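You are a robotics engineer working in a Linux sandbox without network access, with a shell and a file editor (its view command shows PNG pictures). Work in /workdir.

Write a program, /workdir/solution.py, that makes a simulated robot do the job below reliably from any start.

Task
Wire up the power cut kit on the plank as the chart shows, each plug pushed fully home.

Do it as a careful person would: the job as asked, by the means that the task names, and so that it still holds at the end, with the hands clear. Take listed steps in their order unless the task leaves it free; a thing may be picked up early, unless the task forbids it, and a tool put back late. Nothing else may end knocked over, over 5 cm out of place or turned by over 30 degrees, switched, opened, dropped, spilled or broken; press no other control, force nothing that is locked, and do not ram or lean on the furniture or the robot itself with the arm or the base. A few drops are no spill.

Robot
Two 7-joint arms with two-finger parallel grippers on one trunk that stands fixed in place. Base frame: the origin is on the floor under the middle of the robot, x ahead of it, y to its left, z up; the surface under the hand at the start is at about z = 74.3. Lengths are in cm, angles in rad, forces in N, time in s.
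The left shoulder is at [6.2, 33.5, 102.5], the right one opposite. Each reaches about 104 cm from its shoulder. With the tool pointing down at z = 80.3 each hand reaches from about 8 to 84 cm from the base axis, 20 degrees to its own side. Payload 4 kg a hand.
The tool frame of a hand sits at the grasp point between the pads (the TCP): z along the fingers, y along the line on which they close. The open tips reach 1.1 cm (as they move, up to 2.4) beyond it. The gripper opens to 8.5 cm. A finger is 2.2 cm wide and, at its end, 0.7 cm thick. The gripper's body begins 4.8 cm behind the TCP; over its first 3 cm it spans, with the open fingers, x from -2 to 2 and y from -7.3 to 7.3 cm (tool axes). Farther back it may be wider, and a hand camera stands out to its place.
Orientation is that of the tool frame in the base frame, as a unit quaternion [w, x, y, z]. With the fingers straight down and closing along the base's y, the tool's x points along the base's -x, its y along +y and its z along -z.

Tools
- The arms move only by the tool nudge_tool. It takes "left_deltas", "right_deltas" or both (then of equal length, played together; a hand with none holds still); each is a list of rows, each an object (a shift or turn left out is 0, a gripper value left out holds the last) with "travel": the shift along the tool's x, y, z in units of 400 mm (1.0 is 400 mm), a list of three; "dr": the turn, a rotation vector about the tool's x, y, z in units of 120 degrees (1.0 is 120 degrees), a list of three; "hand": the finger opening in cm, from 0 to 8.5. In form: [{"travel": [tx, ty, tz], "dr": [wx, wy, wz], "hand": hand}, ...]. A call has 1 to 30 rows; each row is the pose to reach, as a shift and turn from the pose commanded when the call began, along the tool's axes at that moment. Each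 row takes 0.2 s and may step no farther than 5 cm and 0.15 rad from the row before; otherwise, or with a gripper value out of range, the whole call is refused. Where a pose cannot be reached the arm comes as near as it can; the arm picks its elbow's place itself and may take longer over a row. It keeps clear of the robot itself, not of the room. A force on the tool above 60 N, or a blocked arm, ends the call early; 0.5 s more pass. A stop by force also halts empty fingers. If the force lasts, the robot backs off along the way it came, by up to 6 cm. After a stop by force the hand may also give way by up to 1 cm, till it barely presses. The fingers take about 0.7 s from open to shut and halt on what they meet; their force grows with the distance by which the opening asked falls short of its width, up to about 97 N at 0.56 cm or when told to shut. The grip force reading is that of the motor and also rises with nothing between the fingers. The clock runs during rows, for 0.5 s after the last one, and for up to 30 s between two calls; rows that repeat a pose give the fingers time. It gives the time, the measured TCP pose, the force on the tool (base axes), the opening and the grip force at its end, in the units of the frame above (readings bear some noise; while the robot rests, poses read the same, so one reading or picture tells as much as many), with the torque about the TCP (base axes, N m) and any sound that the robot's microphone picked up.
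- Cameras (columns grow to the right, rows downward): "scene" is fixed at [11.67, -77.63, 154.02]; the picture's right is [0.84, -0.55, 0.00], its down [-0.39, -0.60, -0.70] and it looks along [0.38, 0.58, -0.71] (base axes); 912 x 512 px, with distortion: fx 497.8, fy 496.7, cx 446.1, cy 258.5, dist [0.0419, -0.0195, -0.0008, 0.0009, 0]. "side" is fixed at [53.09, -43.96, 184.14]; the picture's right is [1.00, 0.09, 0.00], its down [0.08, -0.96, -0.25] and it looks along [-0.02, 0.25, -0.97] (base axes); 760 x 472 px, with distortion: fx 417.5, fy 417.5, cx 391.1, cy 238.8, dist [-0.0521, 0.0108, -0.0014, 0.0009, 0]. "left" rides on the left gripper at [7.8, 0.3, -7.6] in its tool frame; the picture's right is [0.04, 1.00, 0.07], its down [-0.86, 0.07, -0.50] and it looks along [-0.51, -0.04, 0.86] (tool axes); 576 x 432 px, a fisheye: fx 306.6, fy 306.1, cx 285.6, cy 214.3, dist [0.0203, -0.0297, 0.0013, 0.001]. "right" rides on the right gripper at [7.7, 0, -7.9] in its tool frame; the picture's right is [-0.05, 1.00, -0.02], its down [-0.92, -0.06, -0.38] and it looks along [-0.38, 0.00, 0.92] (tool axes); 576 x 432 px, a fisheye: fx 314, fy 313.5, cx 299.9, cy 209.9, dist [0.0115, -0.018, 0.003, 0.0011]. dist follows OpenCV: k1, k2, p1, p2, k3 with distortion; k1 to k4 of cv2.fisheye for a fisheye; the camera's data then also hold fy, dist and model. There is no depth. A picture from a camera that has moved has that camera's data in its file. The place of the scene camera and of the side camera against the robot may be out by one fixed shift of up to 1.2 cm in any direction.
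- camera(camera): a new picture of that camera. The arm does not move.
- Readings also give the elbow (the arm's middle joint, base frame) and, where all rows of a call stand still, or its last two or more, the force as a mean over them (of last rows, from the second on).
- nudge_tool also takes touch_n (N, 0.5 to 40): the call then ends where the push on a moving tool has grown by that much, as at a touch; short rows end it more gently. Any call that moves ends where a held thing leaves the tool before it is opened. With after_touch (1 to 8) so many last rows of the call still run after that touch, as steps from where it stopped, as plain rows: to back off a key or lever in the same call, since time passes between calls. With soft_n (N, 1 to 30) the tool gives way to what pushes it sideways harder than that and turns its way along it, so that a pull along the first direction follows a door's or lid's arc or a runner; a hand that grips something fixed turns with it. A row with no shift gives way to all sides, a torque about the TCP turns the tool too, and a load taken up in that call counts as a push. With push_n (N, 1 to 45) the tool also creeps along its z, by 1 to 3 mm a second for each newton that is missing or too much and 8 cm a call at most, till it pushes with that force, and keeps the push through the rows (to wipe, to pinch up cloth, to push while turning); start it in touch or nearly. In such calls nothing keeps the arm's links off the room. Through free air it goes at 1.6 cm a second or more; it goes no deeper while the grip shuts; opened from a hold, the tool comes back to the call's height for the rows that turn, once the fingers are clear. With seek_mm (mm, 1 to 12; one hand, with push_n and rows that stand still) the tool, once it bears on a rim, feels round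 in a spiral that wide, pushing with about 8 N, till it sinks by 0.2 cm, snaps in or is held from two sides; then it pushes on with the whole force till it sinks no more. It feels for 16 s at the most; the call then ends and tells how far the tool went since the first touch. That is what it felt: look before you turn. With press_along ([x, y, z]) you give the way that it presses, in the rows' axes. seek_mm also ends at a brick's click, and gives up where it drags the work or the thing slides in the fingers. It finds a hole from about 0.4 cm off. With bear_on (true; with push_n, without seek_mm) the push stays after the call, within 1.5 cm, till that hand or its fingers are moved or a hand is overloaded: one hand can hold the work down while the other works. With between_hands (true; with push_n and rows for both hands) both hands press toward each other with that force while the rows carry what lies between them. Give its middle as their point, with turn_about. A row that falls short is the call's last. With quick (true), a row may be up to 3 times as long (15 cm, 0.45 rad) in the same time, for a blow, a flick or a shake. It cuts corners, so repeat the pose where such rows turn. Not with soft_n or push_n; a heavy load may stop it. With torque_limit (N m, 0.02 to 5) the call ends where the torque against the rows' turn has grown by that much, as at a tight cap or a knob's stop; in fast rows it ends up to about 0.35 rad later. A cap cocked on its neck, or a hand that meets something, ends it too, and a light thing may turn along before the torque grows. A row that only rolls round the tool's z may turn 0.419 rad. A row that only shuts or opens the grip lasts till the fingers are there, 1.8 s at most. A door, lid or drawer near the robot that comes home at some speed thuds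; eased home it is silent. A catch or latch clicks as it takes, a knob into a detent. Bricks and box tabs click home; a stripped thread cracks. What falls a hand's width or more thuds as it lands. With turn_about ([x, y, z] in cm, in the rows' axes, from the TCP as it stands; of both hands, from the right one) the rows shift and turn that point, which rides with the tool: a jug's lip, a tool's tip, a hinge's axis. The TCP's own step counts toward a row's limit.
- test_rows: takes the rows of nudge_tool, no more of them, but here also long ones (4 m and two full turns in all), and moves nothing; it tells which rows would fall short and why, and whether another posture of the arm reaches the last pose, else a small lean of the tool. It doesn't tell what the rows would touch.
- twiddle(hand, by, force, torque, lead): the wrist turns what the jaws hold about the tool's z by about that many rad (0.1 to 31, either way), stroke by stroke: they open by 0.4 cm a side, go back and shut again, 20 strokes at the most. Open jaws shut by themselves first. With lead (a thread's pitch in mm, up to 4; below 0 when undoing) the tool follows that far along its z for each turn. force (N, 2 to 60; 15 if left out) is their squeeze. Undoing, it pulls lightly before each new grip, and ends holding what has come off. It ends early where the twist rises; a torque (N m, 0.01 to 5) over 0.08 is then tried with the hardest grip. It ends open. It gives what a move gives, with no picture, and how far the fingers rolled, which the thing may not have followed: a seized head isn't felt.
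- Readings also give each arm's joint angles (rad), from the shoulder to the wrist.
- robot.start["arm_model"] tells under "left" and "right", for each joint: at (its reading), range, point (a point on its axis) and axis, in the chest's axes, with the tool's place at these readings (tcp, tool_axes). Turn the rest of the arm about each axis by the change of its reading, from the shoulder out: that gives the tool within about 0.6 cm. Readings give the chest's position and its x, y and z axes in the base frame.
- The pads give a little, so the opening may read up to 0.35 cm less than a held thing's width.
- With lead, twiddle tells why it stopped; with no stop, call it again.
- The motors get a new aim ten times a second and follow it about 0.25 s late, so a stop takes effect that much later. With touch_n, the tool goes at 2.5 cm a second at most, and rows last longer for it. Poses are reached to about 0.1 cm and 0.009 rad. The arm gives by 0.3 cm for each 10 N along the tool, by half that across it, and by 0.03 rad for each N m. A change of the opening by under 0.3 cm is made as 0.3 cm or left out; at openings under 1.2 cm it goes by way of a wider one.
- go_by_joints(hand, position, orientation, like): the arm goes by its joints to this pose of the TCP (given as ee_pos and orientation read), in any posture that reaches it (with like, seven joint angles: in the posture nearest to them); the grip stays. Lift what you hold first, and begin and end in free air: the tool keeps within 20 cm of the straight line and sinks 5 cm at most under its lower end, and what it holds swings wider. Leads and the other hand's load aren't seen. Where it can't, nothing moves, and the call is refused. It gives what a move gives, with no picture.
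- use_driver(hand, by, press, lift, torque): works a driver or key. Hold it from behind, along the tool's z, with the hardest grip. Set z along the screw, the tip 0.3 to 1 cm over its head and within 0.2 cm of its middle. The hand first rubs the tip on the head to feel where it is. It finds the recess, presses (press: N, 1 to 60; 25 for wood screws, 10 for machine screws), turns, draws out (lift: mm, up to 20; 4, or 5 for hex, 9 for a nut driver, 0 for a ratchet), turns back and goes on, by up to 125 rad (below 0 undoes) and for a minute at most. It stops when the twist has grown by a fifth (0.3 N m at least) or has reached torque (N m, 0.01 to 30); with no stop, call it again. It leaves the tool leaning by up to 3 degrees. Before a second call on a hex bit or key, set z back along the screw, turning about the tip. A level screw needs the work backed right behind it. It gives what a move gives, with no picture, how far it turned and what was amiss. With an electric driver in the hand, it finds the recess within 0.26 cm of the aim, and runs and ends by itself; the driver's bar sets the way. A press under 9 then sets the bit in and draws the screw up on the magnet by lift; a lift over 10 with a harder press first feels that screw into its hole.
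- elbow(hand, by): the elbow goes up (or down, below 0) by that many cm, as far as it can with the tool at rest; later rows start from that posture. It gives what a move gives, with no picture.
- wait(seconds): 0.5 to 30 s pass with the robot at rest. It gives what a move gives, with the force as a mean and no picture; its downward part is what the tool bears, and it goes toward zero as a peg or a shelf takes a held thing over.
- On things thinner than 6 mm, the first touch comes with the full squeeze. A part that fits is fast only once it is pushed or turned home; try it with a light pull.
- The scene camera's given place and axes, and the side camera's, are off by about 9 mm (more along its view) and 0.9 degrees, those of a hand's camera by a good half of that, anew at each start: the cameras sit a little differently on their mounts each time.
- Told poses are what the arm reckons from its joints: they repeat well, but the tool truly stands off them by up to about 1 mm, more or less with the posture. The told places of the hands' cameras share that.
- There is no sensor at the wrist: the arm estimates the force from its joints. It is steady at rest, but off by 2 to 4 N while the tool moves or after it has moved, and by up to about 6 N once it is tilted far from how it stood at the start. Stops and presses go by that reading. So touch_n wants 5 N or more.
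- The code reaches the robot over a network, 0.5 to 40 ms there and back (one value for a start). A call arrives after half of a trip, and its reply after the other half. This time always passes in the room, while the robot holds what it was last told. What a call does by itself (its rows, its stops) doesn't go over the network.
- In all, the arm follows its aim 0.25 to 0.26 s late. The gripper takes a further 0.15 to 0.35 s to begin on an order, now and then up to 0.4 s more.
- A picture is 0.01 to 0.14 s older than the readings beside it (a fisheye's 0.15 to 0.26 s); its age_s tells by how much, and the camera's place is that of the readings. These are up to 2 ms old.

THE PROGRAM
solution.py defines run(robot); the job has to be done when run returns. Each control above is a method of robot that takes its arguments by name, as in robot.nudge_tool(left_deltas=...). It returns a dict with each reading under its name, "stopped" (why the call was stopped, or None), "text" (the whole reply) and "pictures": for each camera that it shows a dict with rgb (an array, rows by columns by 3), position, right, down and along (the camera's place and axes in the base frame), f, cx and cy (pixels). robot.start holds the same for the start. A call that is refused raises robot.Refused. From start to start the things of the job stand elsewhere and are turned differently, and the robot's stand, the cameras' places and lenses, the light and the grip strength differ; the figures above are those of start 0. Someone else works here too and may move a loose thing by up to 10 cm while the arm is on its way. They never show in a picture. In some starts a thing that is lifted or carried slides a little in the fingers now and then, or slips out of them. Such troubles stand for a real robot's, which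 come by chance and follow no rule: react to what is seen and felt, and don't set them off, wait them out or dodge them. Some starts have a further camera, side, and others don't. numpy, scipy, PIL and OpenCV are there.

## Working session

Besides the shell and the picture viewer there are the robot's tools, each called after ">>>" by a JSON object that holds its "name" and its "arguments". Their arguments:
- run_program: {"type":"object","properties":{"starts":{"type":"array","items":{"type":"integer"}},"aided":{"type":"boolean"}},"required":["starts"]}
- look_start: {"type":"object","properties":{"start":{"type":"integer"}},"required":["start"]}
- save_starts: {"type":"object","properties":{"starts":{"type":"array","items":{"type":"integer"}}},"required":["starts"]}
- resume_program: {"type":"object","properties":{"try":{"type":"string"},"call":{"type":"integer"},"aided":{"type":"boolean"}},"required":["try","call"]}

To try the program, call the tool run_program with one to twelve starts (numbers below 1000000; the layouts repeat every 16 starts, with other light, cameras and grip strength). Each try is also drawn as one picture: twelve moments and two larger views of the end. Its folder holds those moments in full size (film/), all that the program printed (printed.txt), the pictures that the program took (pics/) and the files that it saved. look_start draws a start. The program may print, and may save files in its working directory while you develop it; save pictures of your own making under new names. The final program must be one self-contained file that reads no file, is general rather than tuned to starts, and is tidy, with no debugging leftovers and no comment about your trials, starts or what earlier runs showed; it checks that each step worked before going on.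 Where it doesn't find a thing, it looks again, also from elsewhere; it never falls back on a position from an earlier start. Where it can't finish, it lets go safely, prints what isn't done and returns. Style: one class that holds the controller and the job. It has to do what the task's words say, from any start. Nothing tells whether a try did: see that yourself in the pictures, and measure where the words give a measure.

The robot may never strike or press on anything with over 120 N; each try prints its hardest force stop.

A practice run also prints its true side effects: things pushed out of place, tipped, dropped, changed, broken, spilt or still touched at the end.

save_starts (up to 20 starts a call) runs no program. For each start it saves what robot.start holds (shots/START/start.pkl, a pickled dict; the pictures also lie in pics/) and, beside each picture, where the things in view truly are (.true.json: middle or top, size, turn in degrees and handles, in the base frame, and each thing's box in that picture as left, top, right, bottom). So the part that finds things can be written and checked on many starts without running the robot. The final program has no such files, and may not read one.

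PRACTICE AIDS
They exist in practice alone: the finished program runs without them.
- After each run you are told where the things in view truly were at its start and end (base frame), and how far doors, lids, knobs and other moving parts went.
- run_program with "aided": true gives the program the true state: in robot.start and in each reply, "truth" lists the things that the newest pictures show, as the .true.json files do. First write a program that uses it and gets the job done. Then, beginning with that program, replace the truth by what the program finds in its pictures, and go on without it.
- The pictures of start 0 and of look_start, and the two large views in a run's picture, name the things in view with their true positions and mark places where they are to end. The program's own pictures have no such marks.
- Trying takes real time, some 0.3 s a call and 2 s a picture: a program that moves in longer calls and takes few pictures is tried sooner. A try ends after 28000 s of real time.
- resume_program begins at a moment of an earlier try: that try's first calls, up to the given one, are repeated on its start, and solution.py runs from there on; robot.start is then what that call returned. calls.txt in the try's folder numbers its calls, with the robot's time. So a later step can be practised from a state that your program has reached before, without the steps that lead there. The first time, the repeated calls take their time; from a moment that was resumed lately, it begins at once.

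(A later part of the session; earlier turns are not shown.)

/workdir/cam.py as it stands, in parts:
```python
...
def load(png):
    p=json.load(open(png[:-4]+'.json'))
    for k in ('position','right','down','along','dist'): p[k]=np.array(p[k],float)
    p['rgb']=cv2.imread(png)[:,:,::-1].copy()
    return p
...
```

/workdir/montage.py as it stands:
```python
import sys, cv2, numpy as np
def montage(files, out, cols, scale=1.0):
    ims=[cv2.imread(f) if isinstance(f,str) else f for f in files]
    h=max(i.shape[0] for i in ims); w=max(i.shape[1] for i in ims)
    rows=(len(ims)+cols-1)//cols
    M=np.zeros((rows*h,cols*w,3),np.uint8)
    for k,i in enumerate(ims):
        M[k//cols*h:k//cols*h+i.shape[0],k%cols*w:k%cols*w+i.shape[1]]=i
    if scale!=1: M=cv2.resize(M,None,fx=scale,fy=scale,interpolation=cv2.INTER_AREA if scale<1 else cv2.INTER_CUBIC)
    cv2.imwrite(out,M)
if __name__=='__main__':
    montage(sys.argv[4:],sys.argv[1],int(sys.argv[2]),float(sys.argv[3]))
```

View /workdir/v/a.png

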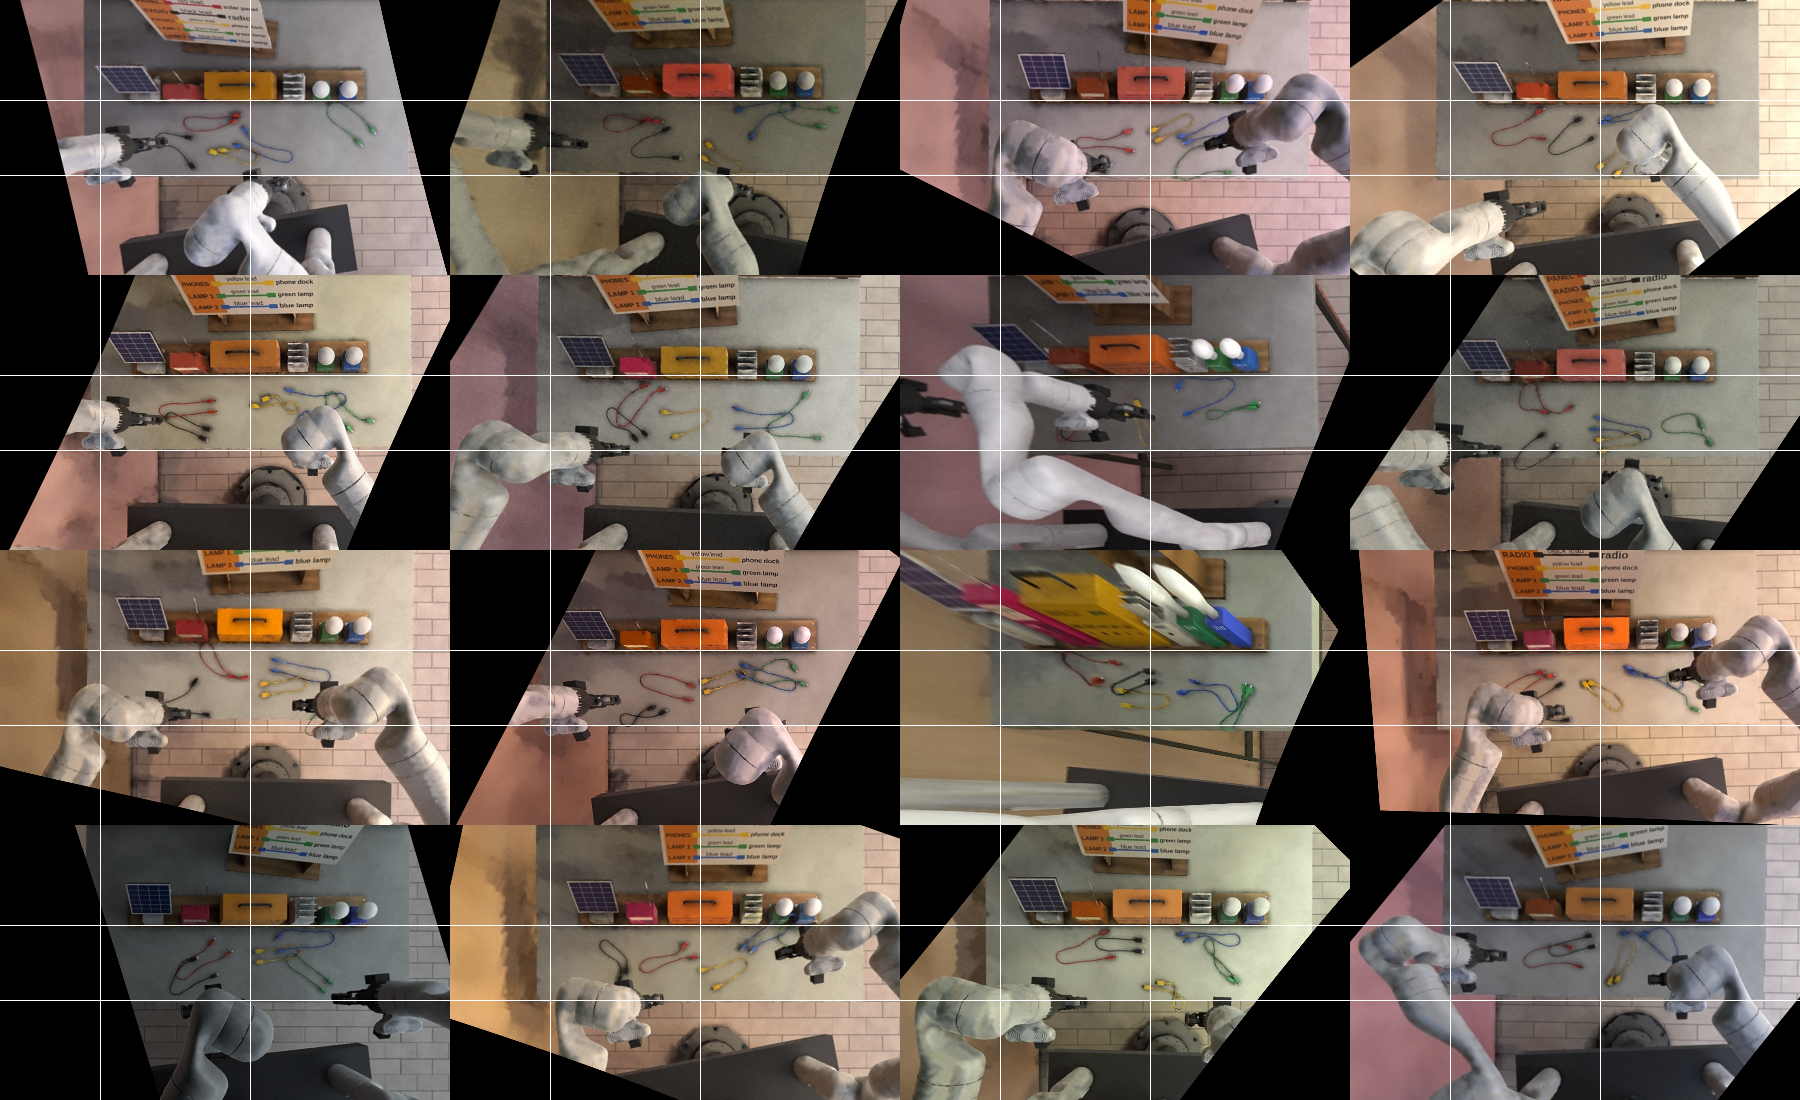

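```bash
mkdir -p /workdir/src; cd /workdir; cat > src/00_head.py <<'E'
"""Wires up the power cut kit: five leads, each from the battery unit to its device.

Lengths are in cm, angles in rad, forces in N.

Kit frame: its origin lies on the table under the battery unit's middle socket, x points into
the sockets, y runs to the left along the plank, z is up.
Hand pose: [x, y, z, heading, lean, roll] in the base frame. At zero angles the fingers point
down with the camera on the +x side; lean swings the fingers toward the heading, roll turns
the hand about the heading.
Plug pose: [x, y, z, heading, pitch, roll] of the middle of the plug's body, tip toward the heading.
"""
import cv2
import numpy as np
from scipy.optimize import least_squares
from scipy.spatial.transform import Rotation

HANDS = ("left", "right")
UP = np.array([0.0, 0.0, 1.0])
DEG = np.pi / 180

# The chart: each lead's two sockets.
CHART = {"red": ("PANEL", "solar panel"), "black": ("RADIO", "radio"),
         "yellow": ("PHONES", "phone dock"), "green": ("LAMP 1", "green lamp"),
         "blue": ("LAMP 2", "blue lamp")}
FLAT_LEADS = ("black", "yellow")

# The kit's build at its nominal size: each socket's place along the plank, and their height.
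SOCKETS = {"solar panel": 37.4, "radio": 23.9, "PANEL": 9.0, "RADIO": 4.5, "PHONES": 0.0,
           "LAMP 1": -4.5, "LAMP 2": -9.0, "phone dock": -19.5, "green lamp": -30.3, "blue lamp": -41.0}
FLAT_SOCKETS = tuple(name for lead in FLAT_LEADS for name in CHART[lead])
SOCKET_HEIGHT = 4.75
TABLE_GUESS = 74.3
LEAN = 30 * DEG


class KitWirer:
    """The controller of both arms and the job."""

    def __init__(self, robot):
        self.robot = robot
        self.now = robot.start
        self.sounds = []
        self.table = TABLE_GUESS
        self.shoulder, self.aim, self.mount, self.mount_error = {}, {}, {}, {}
        for hand in HANDS:
            model = robot.start["arm_model"][hand]
            self.shoulder[hand] = np.add(model["point"][1], robot.start["chest position"])
            wrist_roll = model["at"][6] * model["axis"][6][2]
            self.aim[hand] = self.measured(hand, near=wrist_roll)
            place, axes = self.aim[hand][:3], self.tool_axes(self.aim[hand])
            picture = robot.start["pictures"][hand]
            self.mount[hand] = (axes.T @ (picture["position"] - place), axes.T @ picture["along"])
            self.mount_error[hand] = np.zeros(6)

E
cat > src/10_geom.py <<'E'
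    # ------------------------------------------------------------------ geometry

    @staticmethod
    def wrap(angle, near=0.0):
        return (angle - near + np.pi) % (2 * np.pi) - np.pi + near

    @staticmethod
    def grid(*axes):
        return np.stack(np.meshgrid(*axes, indexing="ij"), -1).reshape(-1, len(axes)).astype(float)

    @staticmethod
    def turn(heading, pitch=0.0, roll=0.0):
        """Axes (as columns: ahead, left, up) of something with these angles."""
        (a, b, c), (sa, sb, sc) = np.cos([heading, pitch, roll]), np.sin([heading, pitch, roll])
        return (np.array([[a, -sa, 0], [sa, a, 0], [0, 0, 1]]) @ np.array([[1, 0, 0], [0, c, -sc], [0, sc, c]])
                @ np.array([[b, 0, -sb], [0, 1, 0], [sb, 0, b]]))

    def tool_axes(self, pose):
        return self.turn(*pose[3:]) * [1, -1, -1]

    def to_base(self, points):
        return self.kit_origin + np.asarray(points, float) @ self.turn(self.kit_heading).T

    def to_kit(self, points):
        return (np.asarray(points, float) - self.kit_origin) @ self.turn(self.kit_heading)

E
cat > src/20_arms.py <<'E'
    # ---------------------------------------------------------------------- arms

    def call(self, control, **arguments):
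        self.now = getattr(self.robot, control)(**arguments)
        if self.now.get("heard"):
            self.sounds.append(str(self.now["heard"]))
        return self.now

    def measured(self, hand, near=None):
        w, x, y, z = self.now[hand + "_orientation"]
        axes = Rotation.from_quat([x, y, z, w]).as_matrix() * [1, -1, -1]
        heading = self.wrap(np.arctan2(-axes[0, 1], axes[1, 1]), self.aim[hand][3] if near is None else near)
        return np.r_[self.now[hand + "_ee_pos"], heading, np.arctan2(axes[2, 0], axes[2, 2]), np.arcsin(axes[2, 1])]

    def force(self, hand):
        return np.array(self.now[hand + "_force"], float)

    def opening(self, hand):
        return self.now[hand + "_opening"]

    def bearing(self, hand, place):
        way = place[:2] - self.shoulder[hand][:2]
        return np.arctan2(way[1], way[0])

    def rows(self, hand, poses):
        """The poses as rows of nudge_tool."""
        start, axes = self.aim[hand][:3], self.tool_axes(self.aim[hand])
        return [{"travel": (axes.T @ (pose[:3] - start) / 40).tolist(),
                 "dr": (Rotation.from_matrix(axes.T @ self.tool_axes(pose)).as_rotvec() / (120 * DEG)).tolist()}
                for pose in poses]

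    def move(self, hand, *targets, step=4.0, opening=None, **options):
        """Goes through the poses on straight lines. Tells whether it got there without a stop."""
        poses, last = [], self.aim[hand]
        for target in targets:
            way = np.asarray(target, float) - last
            swing = np.hypot(abs(way[3]) + 0.6 * abs(way[4]), np.hypot(way[4], way[5]))
            count = int(np.ceil(max(np.linalg.norm(way[:3]) / step, swing / 0.14, 1)))
            poses += [last + way * (k + 1) / count for k in range(count)]
            last = poses[-1]
        for first in range(0, len(poses), 30):
            part = poses[first:first + 30]
            rows = self.rows(hand, part)
            if opening is not None:
                rows = [dict(row, hand=float(opening)) for row in rows]
            stopped = self.call("nudge_tool", **{hand + "_deltas": rows}, **options)["stopped"]
            self.aim[hand] = part[-1]
            miss = self.measured(hand) - part[-1]
            if stopped or np.linalg.norm(miss[:3]) > 0.6 + 0.07 * np.linalg.norm(self.force(hand)) or np.linalg.norm(miss[3:]) > 0.08:
                self.aim[hand] = self.measured(hand, near=part[len(part) // 2][3])
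                return False
        return True

    def grip(self, hand, opening):
        self.call("nudge_tool", **{hand + "_deltas": [{"hand": float(opening)}]})
        return self.opening(hand)

    def camera_pose(self, hand, place, heading, lean, roll=0.0):
        """The hand pose with these angles that puts its camera at the place."""
        pose = np.r_[place, heading, lean, roll]
        pose[:3] -= self.tool_axes(pose) @ self.mount[hand][0]
        return pose

E
cat > src/30_cam.py <<'E'
    # ------------------------------------------------------------------- cameras

    def view_of(self, camera, picture):
        view = dict(picture, camera=camera, told_place=np.array(picture["position"], float))
        view["told_axes"] = Rotation.from_matrix(
            np.column_stack([picture[key] for key in ("right", "down", "along")])).as_matrix()
        if camera in HANDS:
            view.update(hand_pose=self.measured(camera), opening=self.opening(camera))
        return self.corrected(view, self.mount_error.get(camera, np.zeros(6)))

    @staticmethod
    def corrected(view, error):
        """The view with its camera shifted and turned by the error of its mount."""
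        return dict(view, place=view["told_place"] + view["told_axes"] @ error[:3],
                    axes=view["told_axes"] @ cv2.Rodrigues(np.array(error[3:]))[0])

    def look(self, camera):
        return self.view_of(camera, self.robot.camera(camera=camera)["pictures"][camera])

    @staticmethod
    def project(view, points):
        x, y, z = np.moveaxis((np.asarray(points, float) - view["place"]) @ view["axes"], -1, 0)
        k = np.r_[view.get("dist", ()), np.zeros(5)]
        radius = np.hypot(x, y) + 1e-9
        angle = np.arctan2(radius, z)
        if view.get("model") == "fisheye":
            s = angle * angle
            gain = angle * (1 + s * (k[0] + s * (k[1] + s * (k[2] + s * k[3])))) / radius
            u, v = x * gain, y * gain
        else:
            x, y = x / np.maximum(z, 1e-3), y / np.maximum(z, 1e-3)
            s = x * x + y * y
            gain = 1 + s * (k[0] + s * (k[1] + s * k[4]))
            u = x * gain + 2 * k[2] * x * y + k[3] * (s + 2 * x * x)
            v = y * gain + 2 * k[3] * x * y + k[2] * (s + 2 * y * y)
        pixels = np.stack([u * view["f"] + view["cx"], v * view.get("fy", view["f"]) + view["cy"]], -1)
        return np.where(angle[..., None] < 1.2, pixels, -1000.0)

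    def sample(self, view, image, points, outside=0.0):
        """The image's values where the view sees the points (rows x columns x 3)."""
        pixels = self.project(view, points).astype(np.float32)
        return cv2.remap(image, pixels, None, cv2.INTER_LINEAR, borderValue=(outside,) * 4)

E
cat > src/40_kit.py <<'E'
    # ------------------------------------------------------------------- the kit

    def kit_colours(self, view):
        """Where the view shows the colours of the kit's devices."""
        rgb = cv2.GaussianBlur(view["rgb"], (0, 0), 1).astype(np.float32)
        table = self.grid(np.linspace(42, 58, 15), np.linspace(-35, 35, 40), [self.table])
        table = self.sample(view, rgb, table[None])[0]
        table = table[table.min(1) > 0]
        white = np.median(table if len(table) > 20 else rgb.reshape(-1, 3), 0) + 1
        hue, saturation, value = cv2.split(cv2.cvtColor(rgb / white, cv2.COLOR_RGB2HSV))

        def tinted(middle, width, least):
            return (np.abs((hue - middle + 180) % 360 - 180) < width) & (saturation > least)

        masks = {"green": tinted(135, 40, 0.3), "blue": tinted(220, 35, 0.3),
                 "warm": tinted(12, 45, 0.4) & (value > 0.6), "grey": (saturation < 0.2) & (value > 0.55)}
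        return {name: cv2.GaussianBlur(mask.astype(np.float32), (0, 0), 2) for name, mask in masks.items()}

    def find_kit(self, views):
        """Places the kit roughly, by the colours of its devices. Tells whether they match."""
        def box(right, left, depth, height):
            return np.r_[self.grid([0], np.linspace(right, left, 3), [2.5, height - 0.5]),
                         self.grid([depth], [right, left], [height])]

        parts = [("green", box(-33, -27.8, 1, 8), 1), ("blue", box(-43.5, -38.3, 1, 8), 1),
                 ("warm", box(-11.3, 11.3, 9, 11), 1), ("warm", box(17, 25.6, 4, 11.5), 0.5),
                 ("grey", box(-22.7, -16.4, 1, 7.7), 0.5), ("grey", box(34.4, 40.3, 1, 7.5), 0.5),
                 ("grey", self.grid([-2.5], np.linspace(-45, 45, 12), [0]), 1),
                 ("blue", np.r_[self.grid([3.5], [32, 37.5, 43], [11]), self.grid([8], [32, 37.5, 43], [15])], 0.5)]
        colours = [self.kit_colours(view) for view in views]

        def match(poses):
            cos, sin, total = np.cos(poses[:, 2:]), np.sin(poses[:, 2:]), 0
            for name, points, weight in parts:
                x, y, z = 0.975 * points.T
                placed = np.stack(np.broadcast_arrays(poses[:, :1] + cos * x - sin * y,
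                                                      poses[:, 1:2] + sin * x + cos * y, self.table + z), -1)
                for view, masks in zip(views, colours):
                    total = total + weight * self.sample(view, masks[name], placed).mean(1)
            return total / len(views) / sum(part[2] for part in parts)

        poses = self.grid(np.arange(54, 86, 2), np.arange(-40, 41, 2), np.arange(-27, 28, 3) * DEG)
        best = poses[match(poses).argmax()]
        poses = best + self.grid(np.linspace(-3, 3, 13), np.linspace(-4, 4, 17), np.linspace(-4, 4, 17) * DEG)
        scores = match(poses)
        x, y, self.kit_heading = poses[scores.argmax()]
        self.kit_origin = np.array([x, y, self.table])
        return scores.max() > 0.4

    def socket_views(self, hand):
        """Pictures of this hand's half of the sockets, with the camera turned many ways."""
        side = 1 if hand == "left" else -1
        way = np.sign(self.aim[hand][3])
        stations = [((-17, 22 * side, 22), 180, -22, 0), ((-15, 10 * side, 20), 90, 25, 30),
                    ((-15, 30 * side, 21), 90, 15, 30), ((-10, 30 * side, 21), 0, 30, 0),
                    ((-10, 6 * side, 20), 0, 35, 0), ((-15, 12 * side, 20), -90, 25, -30),
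                    ((-15, 30 * side, 21), -90, 15, -30)]
        views = []
        for place, heading, lean, roll in stations:
            heading = self.aim[hand][3] if heading == 180 else self.kit_heading + way * heading * DEG
            pose = self.camera_pose(hand, self.to_base(place), heading, lean * DEG, way * roll * DEG)
            bearing = self.bearing(hand, pose)
            pose[3] = np.clip(pose[3], bearing - 150 * DEG, bearing + 150 * DEG)
            self.move(hand, pose)
            views.append(self.look(hand))
        return views

    def park(self, hand):
        place = self.shoulder[hand] + [32, 6 * np.sign(self.shoulder[hand][1]), 0]
        self.move(hand, np.r_[place[:2], self.table + 34, 0, 0, 0])

E
cat > src/collect.py <<'E'
import pickle, time
np.set_printoptions(precision=3,suppress=True,linewidth=200)
def run(robot):
    t0=time.time()
    k=KitWirer(robot); D={'truth':robot.start['truth']}
    mv=k.move
    def move(h,*a,**kw):
        ok=mv(h,*a,**kw)
        print('move',h,ok,k.measured(h)-a[-1],k.force(h),k.now[h+'_joint angles'],k.now[h+'_elbow'],k.now['clock'],{a:b for a,b in k.now.items() if not a.startswith(('left','right','chest','text','pict','truth','clock')) and b})
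        return ok
    k.move=move
    D['start']=[k.view_of(c,p) for c,p in robot.start['pictures'].items()]
    print(k.find_kit(D['start'])); D['kit']=(k.kit_origin,k.kit_heading)
    k.move('right',np.r_[40,-36,110,k.aim['right'][3]*.8,0,0])
    D['cal']=[];D['survey']=[];D['close']=[];D['touch']=[]
    for h,side,cols in (('left',1,('red','black')),('right',-1,('yellow','green','blue'))):
        D['cal']+=k.socket_views(h)
        for u in (40,22,4):
            k.move(h,k.camera_pose(h,k.to_base([-13,u*side,34]),k.kit_heading,10*DEG)); D['survey'].append(k.look(h))
        for t in D['truth']:
            if t['name'].endswith('plug') and t['name'].split()[0] in cols:
                c=np.array(t['centre']); vs=[]
                for du in (-7,7):
                    q=k.to_kit(c); q=np.array([min(q[0]-1,-5),q[1]+du,18.5])
                    k.move(h,k.camera_pose(h,k.to_base(q),k.kit_heading,25*DEG),opening=8.5); vs.append(k.look(h))
                D['close'].append((t,vs))
        p=np.r_[k.to_base([-6,side*52,4.5]),k.kit_heading,LEAN,0]
        k.move(h,p+[0,0,4,0,0,0],p,opening=2.5)
        for i in range(4): k.move(h,k.aim[h]+p-k.measured(h)); print('   fine',k.measured(h)-p)
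        k.move(h,p-[0,0,4,0,0,0],step=.3,touch_n=6); print('TOUCH',h,k.measured(h),k.force(h),k.opening(h)); D['touch'].append((h,k.measured(h),k.force(h)))
        k.move(h,k.aim[h]-[0,0,.2,0,0,0]); print('TOUCH2',h,k.measured(h),k.force(h)); D['touch'].append((h,k.measured(h),k.force(h)))
        k.move(h,p+[-5,0,10,0,0,0])
        k.park(h)
    pickle.dump(D,open('data.pkl','wb'))
    print(time.time()-t0)
E
cat src/[0-4]*.py src/collect.py > solution.py
```

```text
(no output)
```

>>> {"name": "run_program", "arguments": {"starts": [0,1], "aided": true}}

```text
start 0: the program ran to its end; ended at 123 s after 99 calls; force stops 0; side effects: none; picture: runs/006_start0/film.png
truly, at the start (base frame, cm): red lead middle [59.0, 4.6, 74.6]; red plug middle [58.2, -6.4, 74.9], turned -161.0 degrees; red plug middle [60.3, -8.2, 74.9], turned -178.0 degrees; black lead middle [53.1, 20.3, 74.6]; black plug middle [43.0, 12.8, 74.8], turned 119.0 degrees; black plug middle [54.5, 12.3, 74.8], turned 163.0 degrees; yellow lead middle [43.9, -7.4, 74.6]; yellow plug middle [47.3, 3.5, 74.8], turned -25.0 degrees; yellow plug middle [47.4, -0.3, 74.8], turned -13.0 degrees; green lead middle [52.8, -50.4, 74.6]; green plug middle [42.1, -54.4, 74.9], turned 125.0 degrees; green plug middle [46.1, -60.6, 74.9], turned 123.0 degrees; blue lead middle [43.9, -18.3, 74.6]; blue plug middle [48.3, -6.3, 74.9], turned -31.0 degrees; blue plug middle [53.9, -10.2, 74.9], turned -73.0 degrees
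truly, at the end (base frame, cm): red lead middle [59.0, 4.6, 74.6]; red plug middle [58.2, -6.4, 74.9], turned -161.0 degrees; red plug middle [60.3, -8.2, 74.9], turned -178.0 degrees; black lead middle [53.1, 20.3, 74.6]; black plug middle [43.0, 12.8, 74.8], turned 119.0 degrees; black plug middle [54.5, 12.3, 74.8], turned 163.0 degrees; yellow lead middle [43.9, -7.4, 74.6]; yellow plug middle [47.3, 3.5, 74.8], turned -25.0 degrees; yellow plug middle [47.4, -0.3, 74.8], turned -13.0 degrees; green lead middle [52.8, -50.4, 74.6]; green plug middle [42.1, -54.4, 74.9], turned 125.0 degrees; green plug middle [46.1, -60.6, 74.9], turned 123.0 degrees; blue lead middle [43.9, -18.3, 74.6]; blue plug middle [48.3, -6.3, 74.9], turned -31.0 degrees; blue plug middle [53.9, -10.2, 74.9], turned -73.0 degrees
3] 106.8 {}
move right True [ 0.07  -0.01   0.01   0.007 -0.006  0.002] [ 0.8  1.  -0.5] [2.82, -1.255, 1.592, 2.194, -1.426, -1.555, 1.114] [44.1, -44.4, 116.21] 108.0 {}
move right False [-0.67  -4.657 -0.1   -0.005 -0.006  0.001] [ 0.  -0.2  0.4] [3.061, -1.265, 1.649, 1.976, -1.436, -1.576, 1.094] [45.88, -34.99, 115.69] 109.2 {}
move right True [ 0.34  -0.098  0.17   0.009 -0.001  0.006] [ 0.1 -0.4 -0.3] [1.593, -1.496, 1.58, 1.967, -1.339, -1.094, 2.505] [8.1, -74.89, 106.21] 113.0 {}
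move right True [ 0.3   -0.066  0.21   0.008  0.003 -0.001] [ 1.  -0.9  0.4] [1.59, -1.494, 1.587, 1.993, -1.309, -1.1, 2.468] [8.0, -74.91, 106.31] 113.7 {}
   fine [-0.04   0.032  0.04  -0.001  0.004 -0.007]
move right True [ 0.331 -0.094  0.09   0.006  0.003 -0.   ] [ 0.1 -0.5 -1.2] [1.592, -1.496, 1.587, 1.981, -1.321, -1.096, 2.478] [8.0, -74.91, 106.31] 114.5 {}
   fine [ 0.03  -0.028 -0.12  -0.003 -0.     0.001]
move right True [ 0.381 -0.092  0.13   0.005  0.003  0.   ] [ 0.1 -0.3 -1. ] [1.592, -1.494, 1.585, 1.983, -1.323, -1.096, 2.478] [8.11, -74.9, 106.39] 115.2 {}
   fine [ 0.05   0.002  0.04  -0.001 -0.     0.001]
move right True [ 0.321 -0.03   0.18   0.004  0.003  0.001] [ 0.8  0.  -0.9] [1.59, -1.492, 1.587, 1.986, -1.323, -1.096, 2.477] [7.99, -74.91, 106.4] 115.9 {}
   fine [-0.06   0.062  0.05  -0.001 -0.     0.001]
move right False [ 0.19   0.012  2.15  -0.001 -0.     0.001] [1.6 0.4 0.3] [1.597, -1.522, 1.621, 1.983, -1.278, -1.079, 2.466] [8.31, -74.91, 105.22] 118.2 {'stopped': "stopped in row 9 (right hand): the force on the tool changed by as much as was asked; the commanded pose now lies on the row's line, as far along as the tool got", 'stopped in row 9 (right hand)': "the force on the tool changed by as much as was asked; the commanded pose now lies on the row's line, as far along as the tool got"}
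TOUCH right [ 52.07  -64.03   76.95   -0.149   0.523   0.001] [1.6 0.4 0.3] 2.48
move right True [ 0.    -0.01   0.19  -0.002  0.002 -0.001] [1.3 0.6 3.4] [1.595, -1.522, 1.621, 1.984, -1.274, -1.077, 2.464] [8.19, -75.0, 105.19] 119.0 {}
TOUCH2 right [ 52.07  -64.04   76.94   -0.152   0.526  -0.001] [1.3 0.6 3.4]
move right True [-0.08  -0.008 -0.03   0.007  0.004 -0.001] [ 0.9 -0.7 -0.7] [1.45, -1.312, 1.398, 2.035, -1.602, -1.152, 2.571] [2.2, -73.41, 113.9] 120.3 {}
move right True [-0.24  -0.04  -0.03  -0.     0.004 -0.004] [ 0.5 -0.5 -0.7] [1.85, -0.714, 1.169, 1.731, -2.484, -1.702, 2.452] [14.39, -58.81, 134.71] 122.6 {}
99.70517778396606

start 1: the program ran to its end; ended at 133 s after 99 calls; force stops 0; side effects: kit green lead b is still touched; picture: runs/006_start1/film.png
truly, at the start (base frame, cm): red lead middle [51.3, 53.6, 73.8]; red plug middle [54.5, 44.6, 73.7], turned -142.0 degrees; red plug middle [54.4, 40.4, 73.8], turned -166.0 degrees; black lead middle [42.8, 42.4, 73.3]; black plug middle [41.3, 30.4, 73.6], turned -173.0 degrees; black plug middle [51.8, 36.6, 73.6], turned -144.0 degrees; yellow lead middle [42.6, 9.7, 73.3]; yellow plug middle [43.4, 19.3, 73.6], turned -24.0 degrees; yellow plug middle [49.0, 18.4, 73.6], turned -32.0 degrees; green lead middle [68.2, -15.2, 73.3]; green plug middle [64.4, -24.4, 73.7], turned -172.0 degrees; green plug middle [71.9, -28.4, 73.7], turned -173.0 degrees; blue lead middle [67.6, -4.2, 73.4]; blue plug middle [55.5, 1.8, 73.7], turned 71.0 degrees; blue plug middle [64.8, 8.7, 73.7], turned 35.0 degrees
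truly, at the end (base frame, cm): red lead middle [51.3, 53.6, 73.8]; red plug middle [54.5, 44.6, 73.7], turned -142.0 degrees; red plug middle [54.4, 40.4, 73.8], turned -166.0 degrees; black lead middle [42.8, 42.4, 73.3]; black plug middle [41.3, 30.4, 73.6], turned -173.0 degrees; black plug middle [51.8, 36.6, 73.6], turned -144.0 degrees; yellow lead middle [42.6, 9.7, 73.3]; yellow plug middle [43.4, 19.3, 73.6], turned -24.0 degrees; yellow plug middle [49.0, 18.4, 73.6], turned -32.0 degrees; green lead middle [46.5, -33.2, 90.9]; green plug middle [58.2, -31.1, 74.6], turned -65.0 degrees; green plug middle [38.7, -39.3, 105.5], turned 175.0 degrees; blue lead middle [67.5, -4.3, 73.3]; blue plug middle [55.4, 1.9, 73.7], turned 69.0 degrees; blue plug middle [64.8, 8.7, 73.7], turned 35.0 degrees
133.29] 115.3 {}
move right True [ 0.053  0.284 -0.112  0.007 -0.007  0.006] [-0.2 -0.3 -1.9] [0.763, 0.794, 0.227, 1.529, 0.045, 0.442, -0.492] [28.11, -12.62, 131.92] 116.7 {}
move right True [-0.056  0.227 -0.042  0.004 -0.005  0.002] [ 0.8 -0.6 -1. ] [0.986, 0.941, 0.302, 1.204, 0.028, 0.672, -0.688] [25.27, -4.91, 127.09] 118.2 {}
move right True [ 0.169  0.322 -0.13   0.005  0.001  0.004] [ 1.6 -0.1 -2.3] [-0.052, 0.833, -0.136, 1.695, 0.154, 0.103, 0.016] [37.0, -35.18, 130.91] 122.0 {}
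move right True [ 0.128  0.324 -0.13   0.01   0.002  0.007] [-0.5  0.1 -2.7] [-0.063, 0.827, -0.141, 1.703, 0.157, 0.099, 0.021] [36.81, -35.48, 131.01] 122.8 {}
   fine [-0.041  0.002  0.     0.005  0.001  0.004]
move right True [ 0.157  0.266 -0.15   0.003 -0.001  0.002] [ 2.   1.1 -3.1] [-0.042, 0.826, -0.119, 1.7, 0.15, 0.103, 0.01] [36.8, -34.89, 131.09] 124.2 {}
   fine [ 0.029 -0.058 -0.02  -0.006 -0.002 -0.006]
move right True [ 0.087  0.278 -0.15   0.006 -0.     0.004] [ 1.9  0.4 -1.6] [-0.065, 0.827, -0.143, 1.705, 0.155, 0.099, 0.021] [36.8, -35.51, 131.0] 124.9 {}
   fine [-0.071  0.012  0.     0.002  0.001  0.002]
move right True [ 0.126  0.209 -0.16   0.008  0.     0.007] [ 2.5  0.8 -1.6] [-0.066, 0.829, -0.143, 1.7, 0.157, 0.103, 0.023] [36.8, -35.6, 130.99] 125.7 {}
   fine [ 0.039 -0.068 -0.01   0.002  0.001  0.002]
move right False [0.169 0.182 1.6   0.002 0.005 0.002] [ 1.5  0.9 -1.8] [-0.047, 0.876, -0.122, 1.703, 0.155, 0.044, 0.017] [38.19, -35.09, 129.5] 128.4 {'stopped': "stopped in row 11 (right hand): the force on the tool changed by as much as was asked; the commanded pose now lies on the row's line, as far along as the tool got", 'stopped in row 11 (right hand)': "the force on the tool changed by as much as was asked; the commanded pose now lies on the row's line, as far along as the tool got"}
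TOUCH right [ 70.29  -28.57   76.4     0.177   0.529   0.002] [ 1.5  0.9 -1.8] 2.59
move right True [-0.06  -0.07   0.01   0.    -0.009  0.003] [ 1.   1.5 -0.8] [-0.052, 0.88, -0.127, 1.698, 0.155, 0.056, 0.019] [38.3, -35.19, 129.4] 129.1 {}
TOUCH2 right [ 70.23  -28.64   76.21    0.177   0.52    0.005] [ 1.   1.5 -0.8]
move right True [-0.031 -0.048  0.07   0.001 -0.01  -0.003] [-1.1 -1.2 -2.1] [-0.096, 0.565, -0.188, 1.806, 0.133, 0.269, 0.021] [28.29, -35.68, 138.11] 130.6 {}
move right True [0.12  0.05  0.26  0.004 0.002 0.002] [ 3.4 -1.1 -1.6] [-0.342, 0.052, -0.152, 1.679, 0.005, 1.408, 0.192] [7.78, -34.2, 144.5] 132.9 {}
115.94567704200745
```

```bash
cd /workdir; ls runs runs/*5_start0; df -h . | tail -1; cat runs/006_start1/printed.txt | tr -s ' ' | cut -c1-260
```

```text
runs:
002_start0
003_start0
004_start0
006_start0
006_start1
/dev/vda        252G  1.8G   80G   3% /
True
move right True [ 0.07 0.11 -0.03 -0. -0.004 0.001] [ 0.2 0. -0.8] [0.222, 0.061, 0.335, 1.625, -0.019, 1.456, 2.628] [8.88, -32.9, 144.49] 3.6 {}
move left True [-0.056 0.046 -0.065 -0. 0.004 0.002] [ 0.6 -0.6 0.9] [0.119, 0.49, 0.648, 1.848, -0.834, 0.78, -1.796] [26.11, 31.31, 139.4] 5.3 {}
move left True [-0.022 0.01 0.059 -0.002 0.003 -0.003] [-0.7 0.1 -0.1] [0.539, 0.96, 0.489, 1.293, -0.11, 1.574, -1.703] [36.1, 15.69, 126.3] 8.6 {}
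move left True [-0.019 -0.068 0.04 0.005 0.004 0.001] [-0.9 -0.7 0.2] [0.187, 0.827, 0.531, 1.485, -0.063, 1.403, -1.365] [36.8, 27.8, 130.68] 10.9 {}
move left True [-0.024 -0.088 0.023 -0.002 -0.002 0.004] [-0.4 -2.8 0.5] [-0.508, 0.469, -0.047, 2.253, 0.974, -0.147, -0.702] [22.3, 42.7, 139.98] 14.5 {}
move left True [ 0.029 0.052 0.037 0.001 -0.003 0.004] [-1. -0.1 2.1] [0.686, 0.595, 0.539, 2.262, 0.094, -0.199, -0.581] [24.89, 18.39, 137.09] 17.2 {}
move left True [-0.069 -0.019 -0.051 -0.002 0.002 0.002] [-1.6 -0.1 -0.6] [-0.958, 1.407, -1.536, 1.534, 0.74, 1.593, 0.712] [28.78, 67.6, 110.01] 22.1 {}
move left True [-0.114 0.001 0.1 0.005 -0. -0.001] [-1.2 0.9 -0.8] [-1.098, 1.218, -1.274, 1.279, 0.74, 1.829, 1.21] [23.0, 68.4, 117.59] 23.7 {}
move left True [-0.074 0.012 0.043 0.004 0. 0. ] [ 1.8 -0.4 0.3] [-1.511, 0.534, -1.225, 1.737, 0.532, 1.08, -0.023] [6.31, 53.9, 139.0] 26.8 {}
move left True [-0.08 -0.072 -0.047 0.001 0.001 0.003] [ 0.7 -1.2 1.4] [-1.155, 0.37, -1.229, 1.887, 0.463, 0.995, -0.424] [10.99, 46.81, 141.88] 28.5 {}
move left True [-0.026 0.055 0.053 0. 0. -0.001] [-0.2 -0.2 1.2] [-0.503, 0.422, -1.08, 1.777, 0.552, 1.079, -0.935] [20.19, 41.8, 141.09] 30.8 {}
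move left True [-0.051 -0.01 0.016 -0.001 -0.003 0.005] [-0.4 0.9 1.6] [-0.353, 0.553, -0.431, 2.227, 1.705, 0.29, -1.791] [26.4, 41.1, 138.41] 33.9 {}
move left True [-0.07 -0.078 -0.024 -0.001 -0.003 0.005] [-0.9 -0.3 2.4] [-0.635, 0.536, -0.241, 2.203, 1.84, 0.01, -1.557] [22.82, 46.1, 138.79] 36.0 {}
move left True [-0.021 0.07 -0.014 -0.001 -0.003 0.005] [-0.3 -1.3 1.8] [-0.278, 0.572, -0.504, 2.222, 1.658, 0.384, -1.85] [27.51, 39.83, 137.99] 38.3 {}
move left True [-0.02 -0.108 -0.024 -0.001 -0.001 0.005] [-1. -2.2 0.8] [-0.637, 0.539, -0.401, 2.251, 1.909, 0.148, -1.721] [22.89, 46.2, 138.7] 40.4 {}
move left True [-0.051 0.04 -0.004 -0.001 -0.003 0.005] [ 0.3 -1.8 1.1] [-0.035, 0.585, -0.857, 2.496, 1.698, 0.759, -2.447] [28.8, 34.59, 137.81] 43.1 {}
move left False [ 2.05 -12.108 0.086 -0.001 -0.003 0.005] [-0.3 -1.1 0.8] [-0.211, 0.684, -1.072, 2.527, 1.707, 0.915, -2.424] [31.4, 39.3, 135.38] 44.9 {}
move left True [ 0.059 -0.01 -0.054 -0.001 0.003 -0.004] [-0.9 0.5 0.5] [-0.452, 0.735, -0.969, 2.278, 1.71, 0.761, -1.979] [30.59, 45.89, 134.11] 46.8 {}
move left True [ 0.07 -0.038 -0.034 -0.001 0.003 -0.004] [ 0.8 -1.1 0.9] [-0.899, 0.668, -0.904, 2.353, 1.874, 0.504, -1.733] [21.41, 53.63, 135.81] 48.9 {}
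move left True [ 0.029 -0.008 -0.22 -0.001 0.002 -0.003] [ 0.1 -2.3 1.8] [-1.429, 1.089, -0.958, 1.681, 1.183, 0.459, -0.206] [10.4, 69.79, 122.39] 51.9 {}
move left True [ 0.057 -0.016 -0.19 -0.002 0.004 -0.004] [-0.9 -2.1 1. ] [-1.431, 1.086, -0.962, 1.682, 1.18, 0.463, -0.204] [10.31, 69.69, 122.59] 52.6 {}
 fine [ 0.029 -0.008 0.03 -0.001 0.002 -0.001]
move left True [-0.004 0.066 -0.18 -0.003 0.007 -0.007] [-0.7 -1.3 0.8] [-1.435, 1.087, -0.963, 1.681, 1.176, 0.464, -0.199] [10.22, 69.81, 122.5] 54.1 {}
 fine [-0.061 0.082 0.01 -0.001 0.002 -0.003]
move left True [-0.016 0.038 -0.15 0.005 -0.001 -0.008] [-1.4 -1.5 1.8] [-1.422, 1.079, -0.953, 1.682, 1.178, 0.466, -0.218] [10.61, 69.49, 122.89] 54.8 {}
 fine [-0.011 -0.028 0.03 0.008 -0.008 -0. ]
move left True [ 0.023 0.109 -0.18 0.004 0.004 -0.001] [-1.3 -1.9 1.4] [-1.426, 1.079, -0.948, 1.688, 1.19, 0.449, -0.218] [10.49, 69.6, 122.8] 55.7 {}
 fine [ 0.039 0.072 -0.03 -0.001 0.005 0.007]
move left False [-0.031 0.062 0.92 -0.001 0.002 -0.001] [-0.7 -1. 0.8] [-1.396, 1.114, -0.878, 1.686, 1.23, 0.384, -0.248] [11.7, 70.12, 121.51] 58.9 {'stopped': "stopped in row 13 (left hand): the force on the tool changed by as much as was asked; the command
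TOUCH left [52.03 73.73 75.72 0.174 0.526 -0.001] [-0.7 -1. 0.8] 2.56
move left True [0.01 0.02 0.2 0. 0.002 0.002] [-1.7 -1.4 3.8] [-1.396, 1.112, -0.874, 1.688, 1.234, 0.379, -0.253] [11.82, 70.1, 121.6] 59.6 {}
TOUCH2 left [52.04 73.75 75.72 0.174 0.528 0.001] [-1.7 -1.4 3.8]
move left True [ 0.049 -0.048 -0.04 -0.001 0.002 -0.001] [ 0. -1.1 0.9] [-1.634, 0.953, -1.189, 1.728, 0.976, 0.644, -0.026] [2.98, 66.8, 127.39] 60.9 {}
move left True [-0.01 -0.04 0. -0. -0.002 0.002] [ 0. 0.7 -0.5] [-1.353, 0.363, -1.55, 1.665, 0.367, 1.477, -0.234] [8.0, 47.31, 142.0] 63.9 {}
move right True [ 0.107 -0.055 0.007 -0.003 -0.002 -0.003] [ 0.6 0.6 -2.2] [0.733, 0.752, 0.232, 1.232, 0.234, 1.037, 1.831] [27.81, -14.09, 133.09] 67.4 {}
move right True [ 0.052 0.016 -0.121 -0.001 -0.007 -0.001] [ 1.9 -2.4 -0.7] [0.447, 1.112, -0.01, 0.833, -0.546, 1.58, 1.278] [40.31, -17.21, 121.09] 71.1 {}
move right True [ 0.154 -0.027 -0.035 -0.002 -0.004 -0.001] [ 3. -1. 0.1] [0.229, 1.038, 0.086, 0.883, -0.333, 1.742, 1.539] [41.51, -25.3, 123.79] 72.8 {}
move right True [ 0.122 -0.076 -0.044 -0.003 0.007 -0.003] [ 0.2 -0.6 0.1] [0.906, 0.682, 0.59, 1.873, -0.88, 0.237, 0.468] [23.12, -12.31, 134.89] 76.4 {}
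move right True [ 0.088 -0.068 -0.063 -0.005 0.003 -0.001] [ 1.4 -0.9 -1.3] [1.442, 1.066, 1.007, 1.449, -0.82, 0.546, -0.194] [11.6, 3.71, 122.32] 79.1 {}
move right False [ 3.698 1.292 -0.986 0.702 0.085 0.238] [ 0.5 -0.7 -2. ] [1.035, 1.436, 1.276, 0.042, -0.737, 1.983, -1.468] [28.19, 2.4, 107.49] 81.9 {}
move right False [ 0.389 14.009 -2.15 0.58 0.203 0.198] [ 1.7 0.1 -1.2] [0.953, 1.428, 0.843, 0.019, -0.386, 2.063, -1.534] [30.8, 0.49, 108.01] 88.0 {}
move right True [ 0.178 0.183 -0.031 0.007 -0.003 0.005] [ 0.8 -0.1 -1.5] [0.515, 0.408, 0.36, 1.541, -0.166, 1.051, 0.058] [21.0, -25.2, 141.01] 91.3 {}
move right True [ 0.134 0.067 -0.051 0.002 -0.004 -0.001] [ 1.6 0.6 -2.1] [0.826, 0.522, 0.321, 1.354, -0.105, 1.131, -0.342] [20.8, -17.89, 138.9] 92.9 {}
move right True [ 0.07 0.09 -0.021 0.005 -0.005 0.001] [ 1.3 -1.7 -0.6] [1.016, 0.785, 0.295, 0.867, -0.108, 1.374, -0.627] [22.18, -7.91, 132.11] 94.4 {}
move right True [-0.007 0.094 0.088 0.005 -0.003 0.006] [ 1.9 -1.5 0.2] [1.414, 0.721, 0.49, 1.772, 0.038, 0.428, -0.932] [11.0, -5.4, 133.9] 96.2 {}
move right True [-0.076 0.117 0.078 0.004 -0.005 0.002] [ 2.3 -1.2 -0.7] [1.484, 0.927, 0.478, 1.292, -0.009, 0.754, -1.042] [9.51, 0.62, 127.49] 97.5 {}
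move right True [-0.057 0.114 0.028 0.007 -0.005 0.007] [ 1. -0.9 -2.2] [1.257, 0.744, 0.429, 1.696, 0.033, 0.433, -0.826] [15.38, -5.89, 133.3] 99.1 {}
move right True [-0.066 0.077 0.008 0.004 -0.005 -0. ] [ 3. 0.8 -1.5] [1.365, 0.946, 0.442, 1.234, -0.005, 0.752, -0.96] [13.6, 0.4, 126.9] 100.4 {}
move right True [ 0.173 0.294 -0.082 0.002 -0.005 0.002] [ 1.4 0.3 -1.3] [-0.202, 0.641, -0.23, 1.904, 0.229, 0.192, 0.007] [30.41, -38.59, 136.3] 104.7 {}
move right True [ 0.164 0.107 -0.062 0.003 -0.005 0.004] [ 0.9 -0.9 -1.3] [0.307, 0.611, 0.03, 1.936, 0.154, 0.168, -0.253] [29.19, -26.19, 136.9] 106.8 {}
move right True [ 0.193 0.374 -0.212 0.002 -0.005 0.002] [ 0.4 -1.1 0.9] [-0.29, 0.771, -0.284, 1.621, 0.202, 0.36, 0.126] [33.79, -41.89, 132.79] 109.3 {}
move right True [ 0.084 0.177 -0.132 0.005 -0.005 0.004] [ 1.5 -1. -1.2] [0.103, 0.714, -0.094, 1.709, 0.176, 0.293, -0.141] [33.4, -30.7, 134.3] 111.5 {}
move right True [ 0.053 0.164 -0.102 0.005 -0.005 0.004] [ 0.4 -2. -2.2] [0.82, 0.614, 0.276, 1.957, 0.108, 0.195, -0.548] [23.11, -15.5, 136.79] 114.0 {}
move right True [ 0.024 0.117 -0.052 0.004 -0.005 -0. ] [ 0.7 -1.2 -1. ] [1.126, 0.744, 0.38, 1.682, 0.051, 0.417, -0.747] [18.89, -7.39, 133.29] 115.3 {}
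move right True [ 0.053 0.284 -0.112 0.007 -0.007 0.006] [-0.2 -0.3 -1.9] [0.763, 0.794, 0.227, 1.529, 0.045, 0.442, -0.492] [28.11, -12.62, 131.92] 116.7 {}
move right True [-0.056 0.227 -0.042 0.004 -0.005 0.002] [ 0.8 -0.6 -1. ] [0.986, 0.941, 0.302, 1.204, 0.028, 0.672, -0.688] [25.27, -4.91, 127.09] 118.2 {}
move right True [ 0.169 0.322 -0.13 0.005 0.001 0.004] [ 1.6 -0.1 -2.3] [-0.052, 0.833, -0.136, 1.695, 0.154, 0.103, 0.016] [37.0, -35.18, 130.91] 122.0 {}
move right True [ 0.128 0.324 -0.13 0.01 0.002 0.007] [-0.5 0.1 -2.7] [-0.063, 0.827, -0.141, 1.703, 0.157, 0.099, 0.021] [36.81, -35.48, 131.01] 122.8 {}
 fine [-0.041 0.002 0. 0.005 0.001 0.004]
move right True [ 0.157 0.266 -0.15 0.003 -0.001 0.002] [ 2. 1.1 -3.1] [-0.042, 0.826, -0.119, 1.7, 0.15, 0.103, 0.01] [36.8, -34.89, 131.09] 124.2 {}
 fine [ 0.029 -0.058 -0.02 -0.006 -0.002 -0.006]
move right True [ 0.087 0.278 -0.15 0.006 -0. 0.004] [ 1.9 0.4 -1.6] [-0.065, 0.827, -0.143, 1.705, 0.155, 0.099, 0.021] [36.8, -35.51, 131.0] 124.9 {}
 fine [-0.071 0.012 0. 0.002 0.001 0.002]
move right True [ 0.126 0.209 -0.16 0.008 0. 0.007] [ 2.5 0.8 -1.6] [-0.066, 0.829, -0.143, 1.7, 0.157, 0.103, 0.023] [36.8, -35.6, 130.99] 125.7 {}
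 fine [ 0.039 -0.068 -0.01 0.002 0.001 0.002]
move right False [0.169 0.182 1.6 0.002 0.005 0.002] [ 1.5 0.9 -1.8] [-0.047, 0.876, -0.122, 1.703, 0.155, 0.044, 0.017] [38.19, -35.09, 129.5] 128.4 {'stopped': "stopped in row 11 (right hand): the force on the tool changed by as much as was asked; the comman
TOUCH right [ 70.29 -28.57 76.4 0.177 0.529 0.002] [ 1.5 0.9 -1.8] 2.59
move right True [-0.06 -0.07 0.01 0. -0.009 0.003] [ 1. 1.5 -0.8] [-0.052, 0.88, -0.127, 1.698, 0.155, 0.056, 0.019] [38.3, -35.19, 129.4] 129.1 {}
TOUCH2 right [ 70.23 -28.64 76.21 0.177 0.52 0.005] [ 1. 1.5 -0.8]
move right True [-0.031 -0.048 0.07 0.001 -0.01 -0.003] [-1.1 -1.2 -2.1] [-0.096, 0.565, -0.188, 1.806, 0.133, 0.269, 0.021] [28.29, -35.68, 138.11] 130.6 {}
move right True [0.12 0.05 0.26 0.004 0.002 0.002] [ 3.4 -1.1 -1.6] [-0.342, 0.052, -0.152, 1.679, 0.005, 1.408, 0.192] [7.78, -34.2, 144.5] 132.9 {}
115.94567704200745ls: cannot access 'runs/*5_start0': No such file or directory
```

```bash
cd /workdir; ls runs/006_start1; python3 - <<'E'
import cv2
a=cv2.imread('runs/006_start1/film.png'); cv2.imwrite('v/a.png',a[600:])
import pickle,numpy as np
from montage import montage
D=pickle.load(open('runs/006_start1/data.pkl','rb'))
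montage([v['rgb'][:,:,::-1] for v in D['cal'][:7]+D['survey'][:3]+D['close'][0][1]],'v/b.png',4,.75)
E
```

```text
calls.txt
data.pkl
film
film.png
pics
printed.txt
solution.py
```

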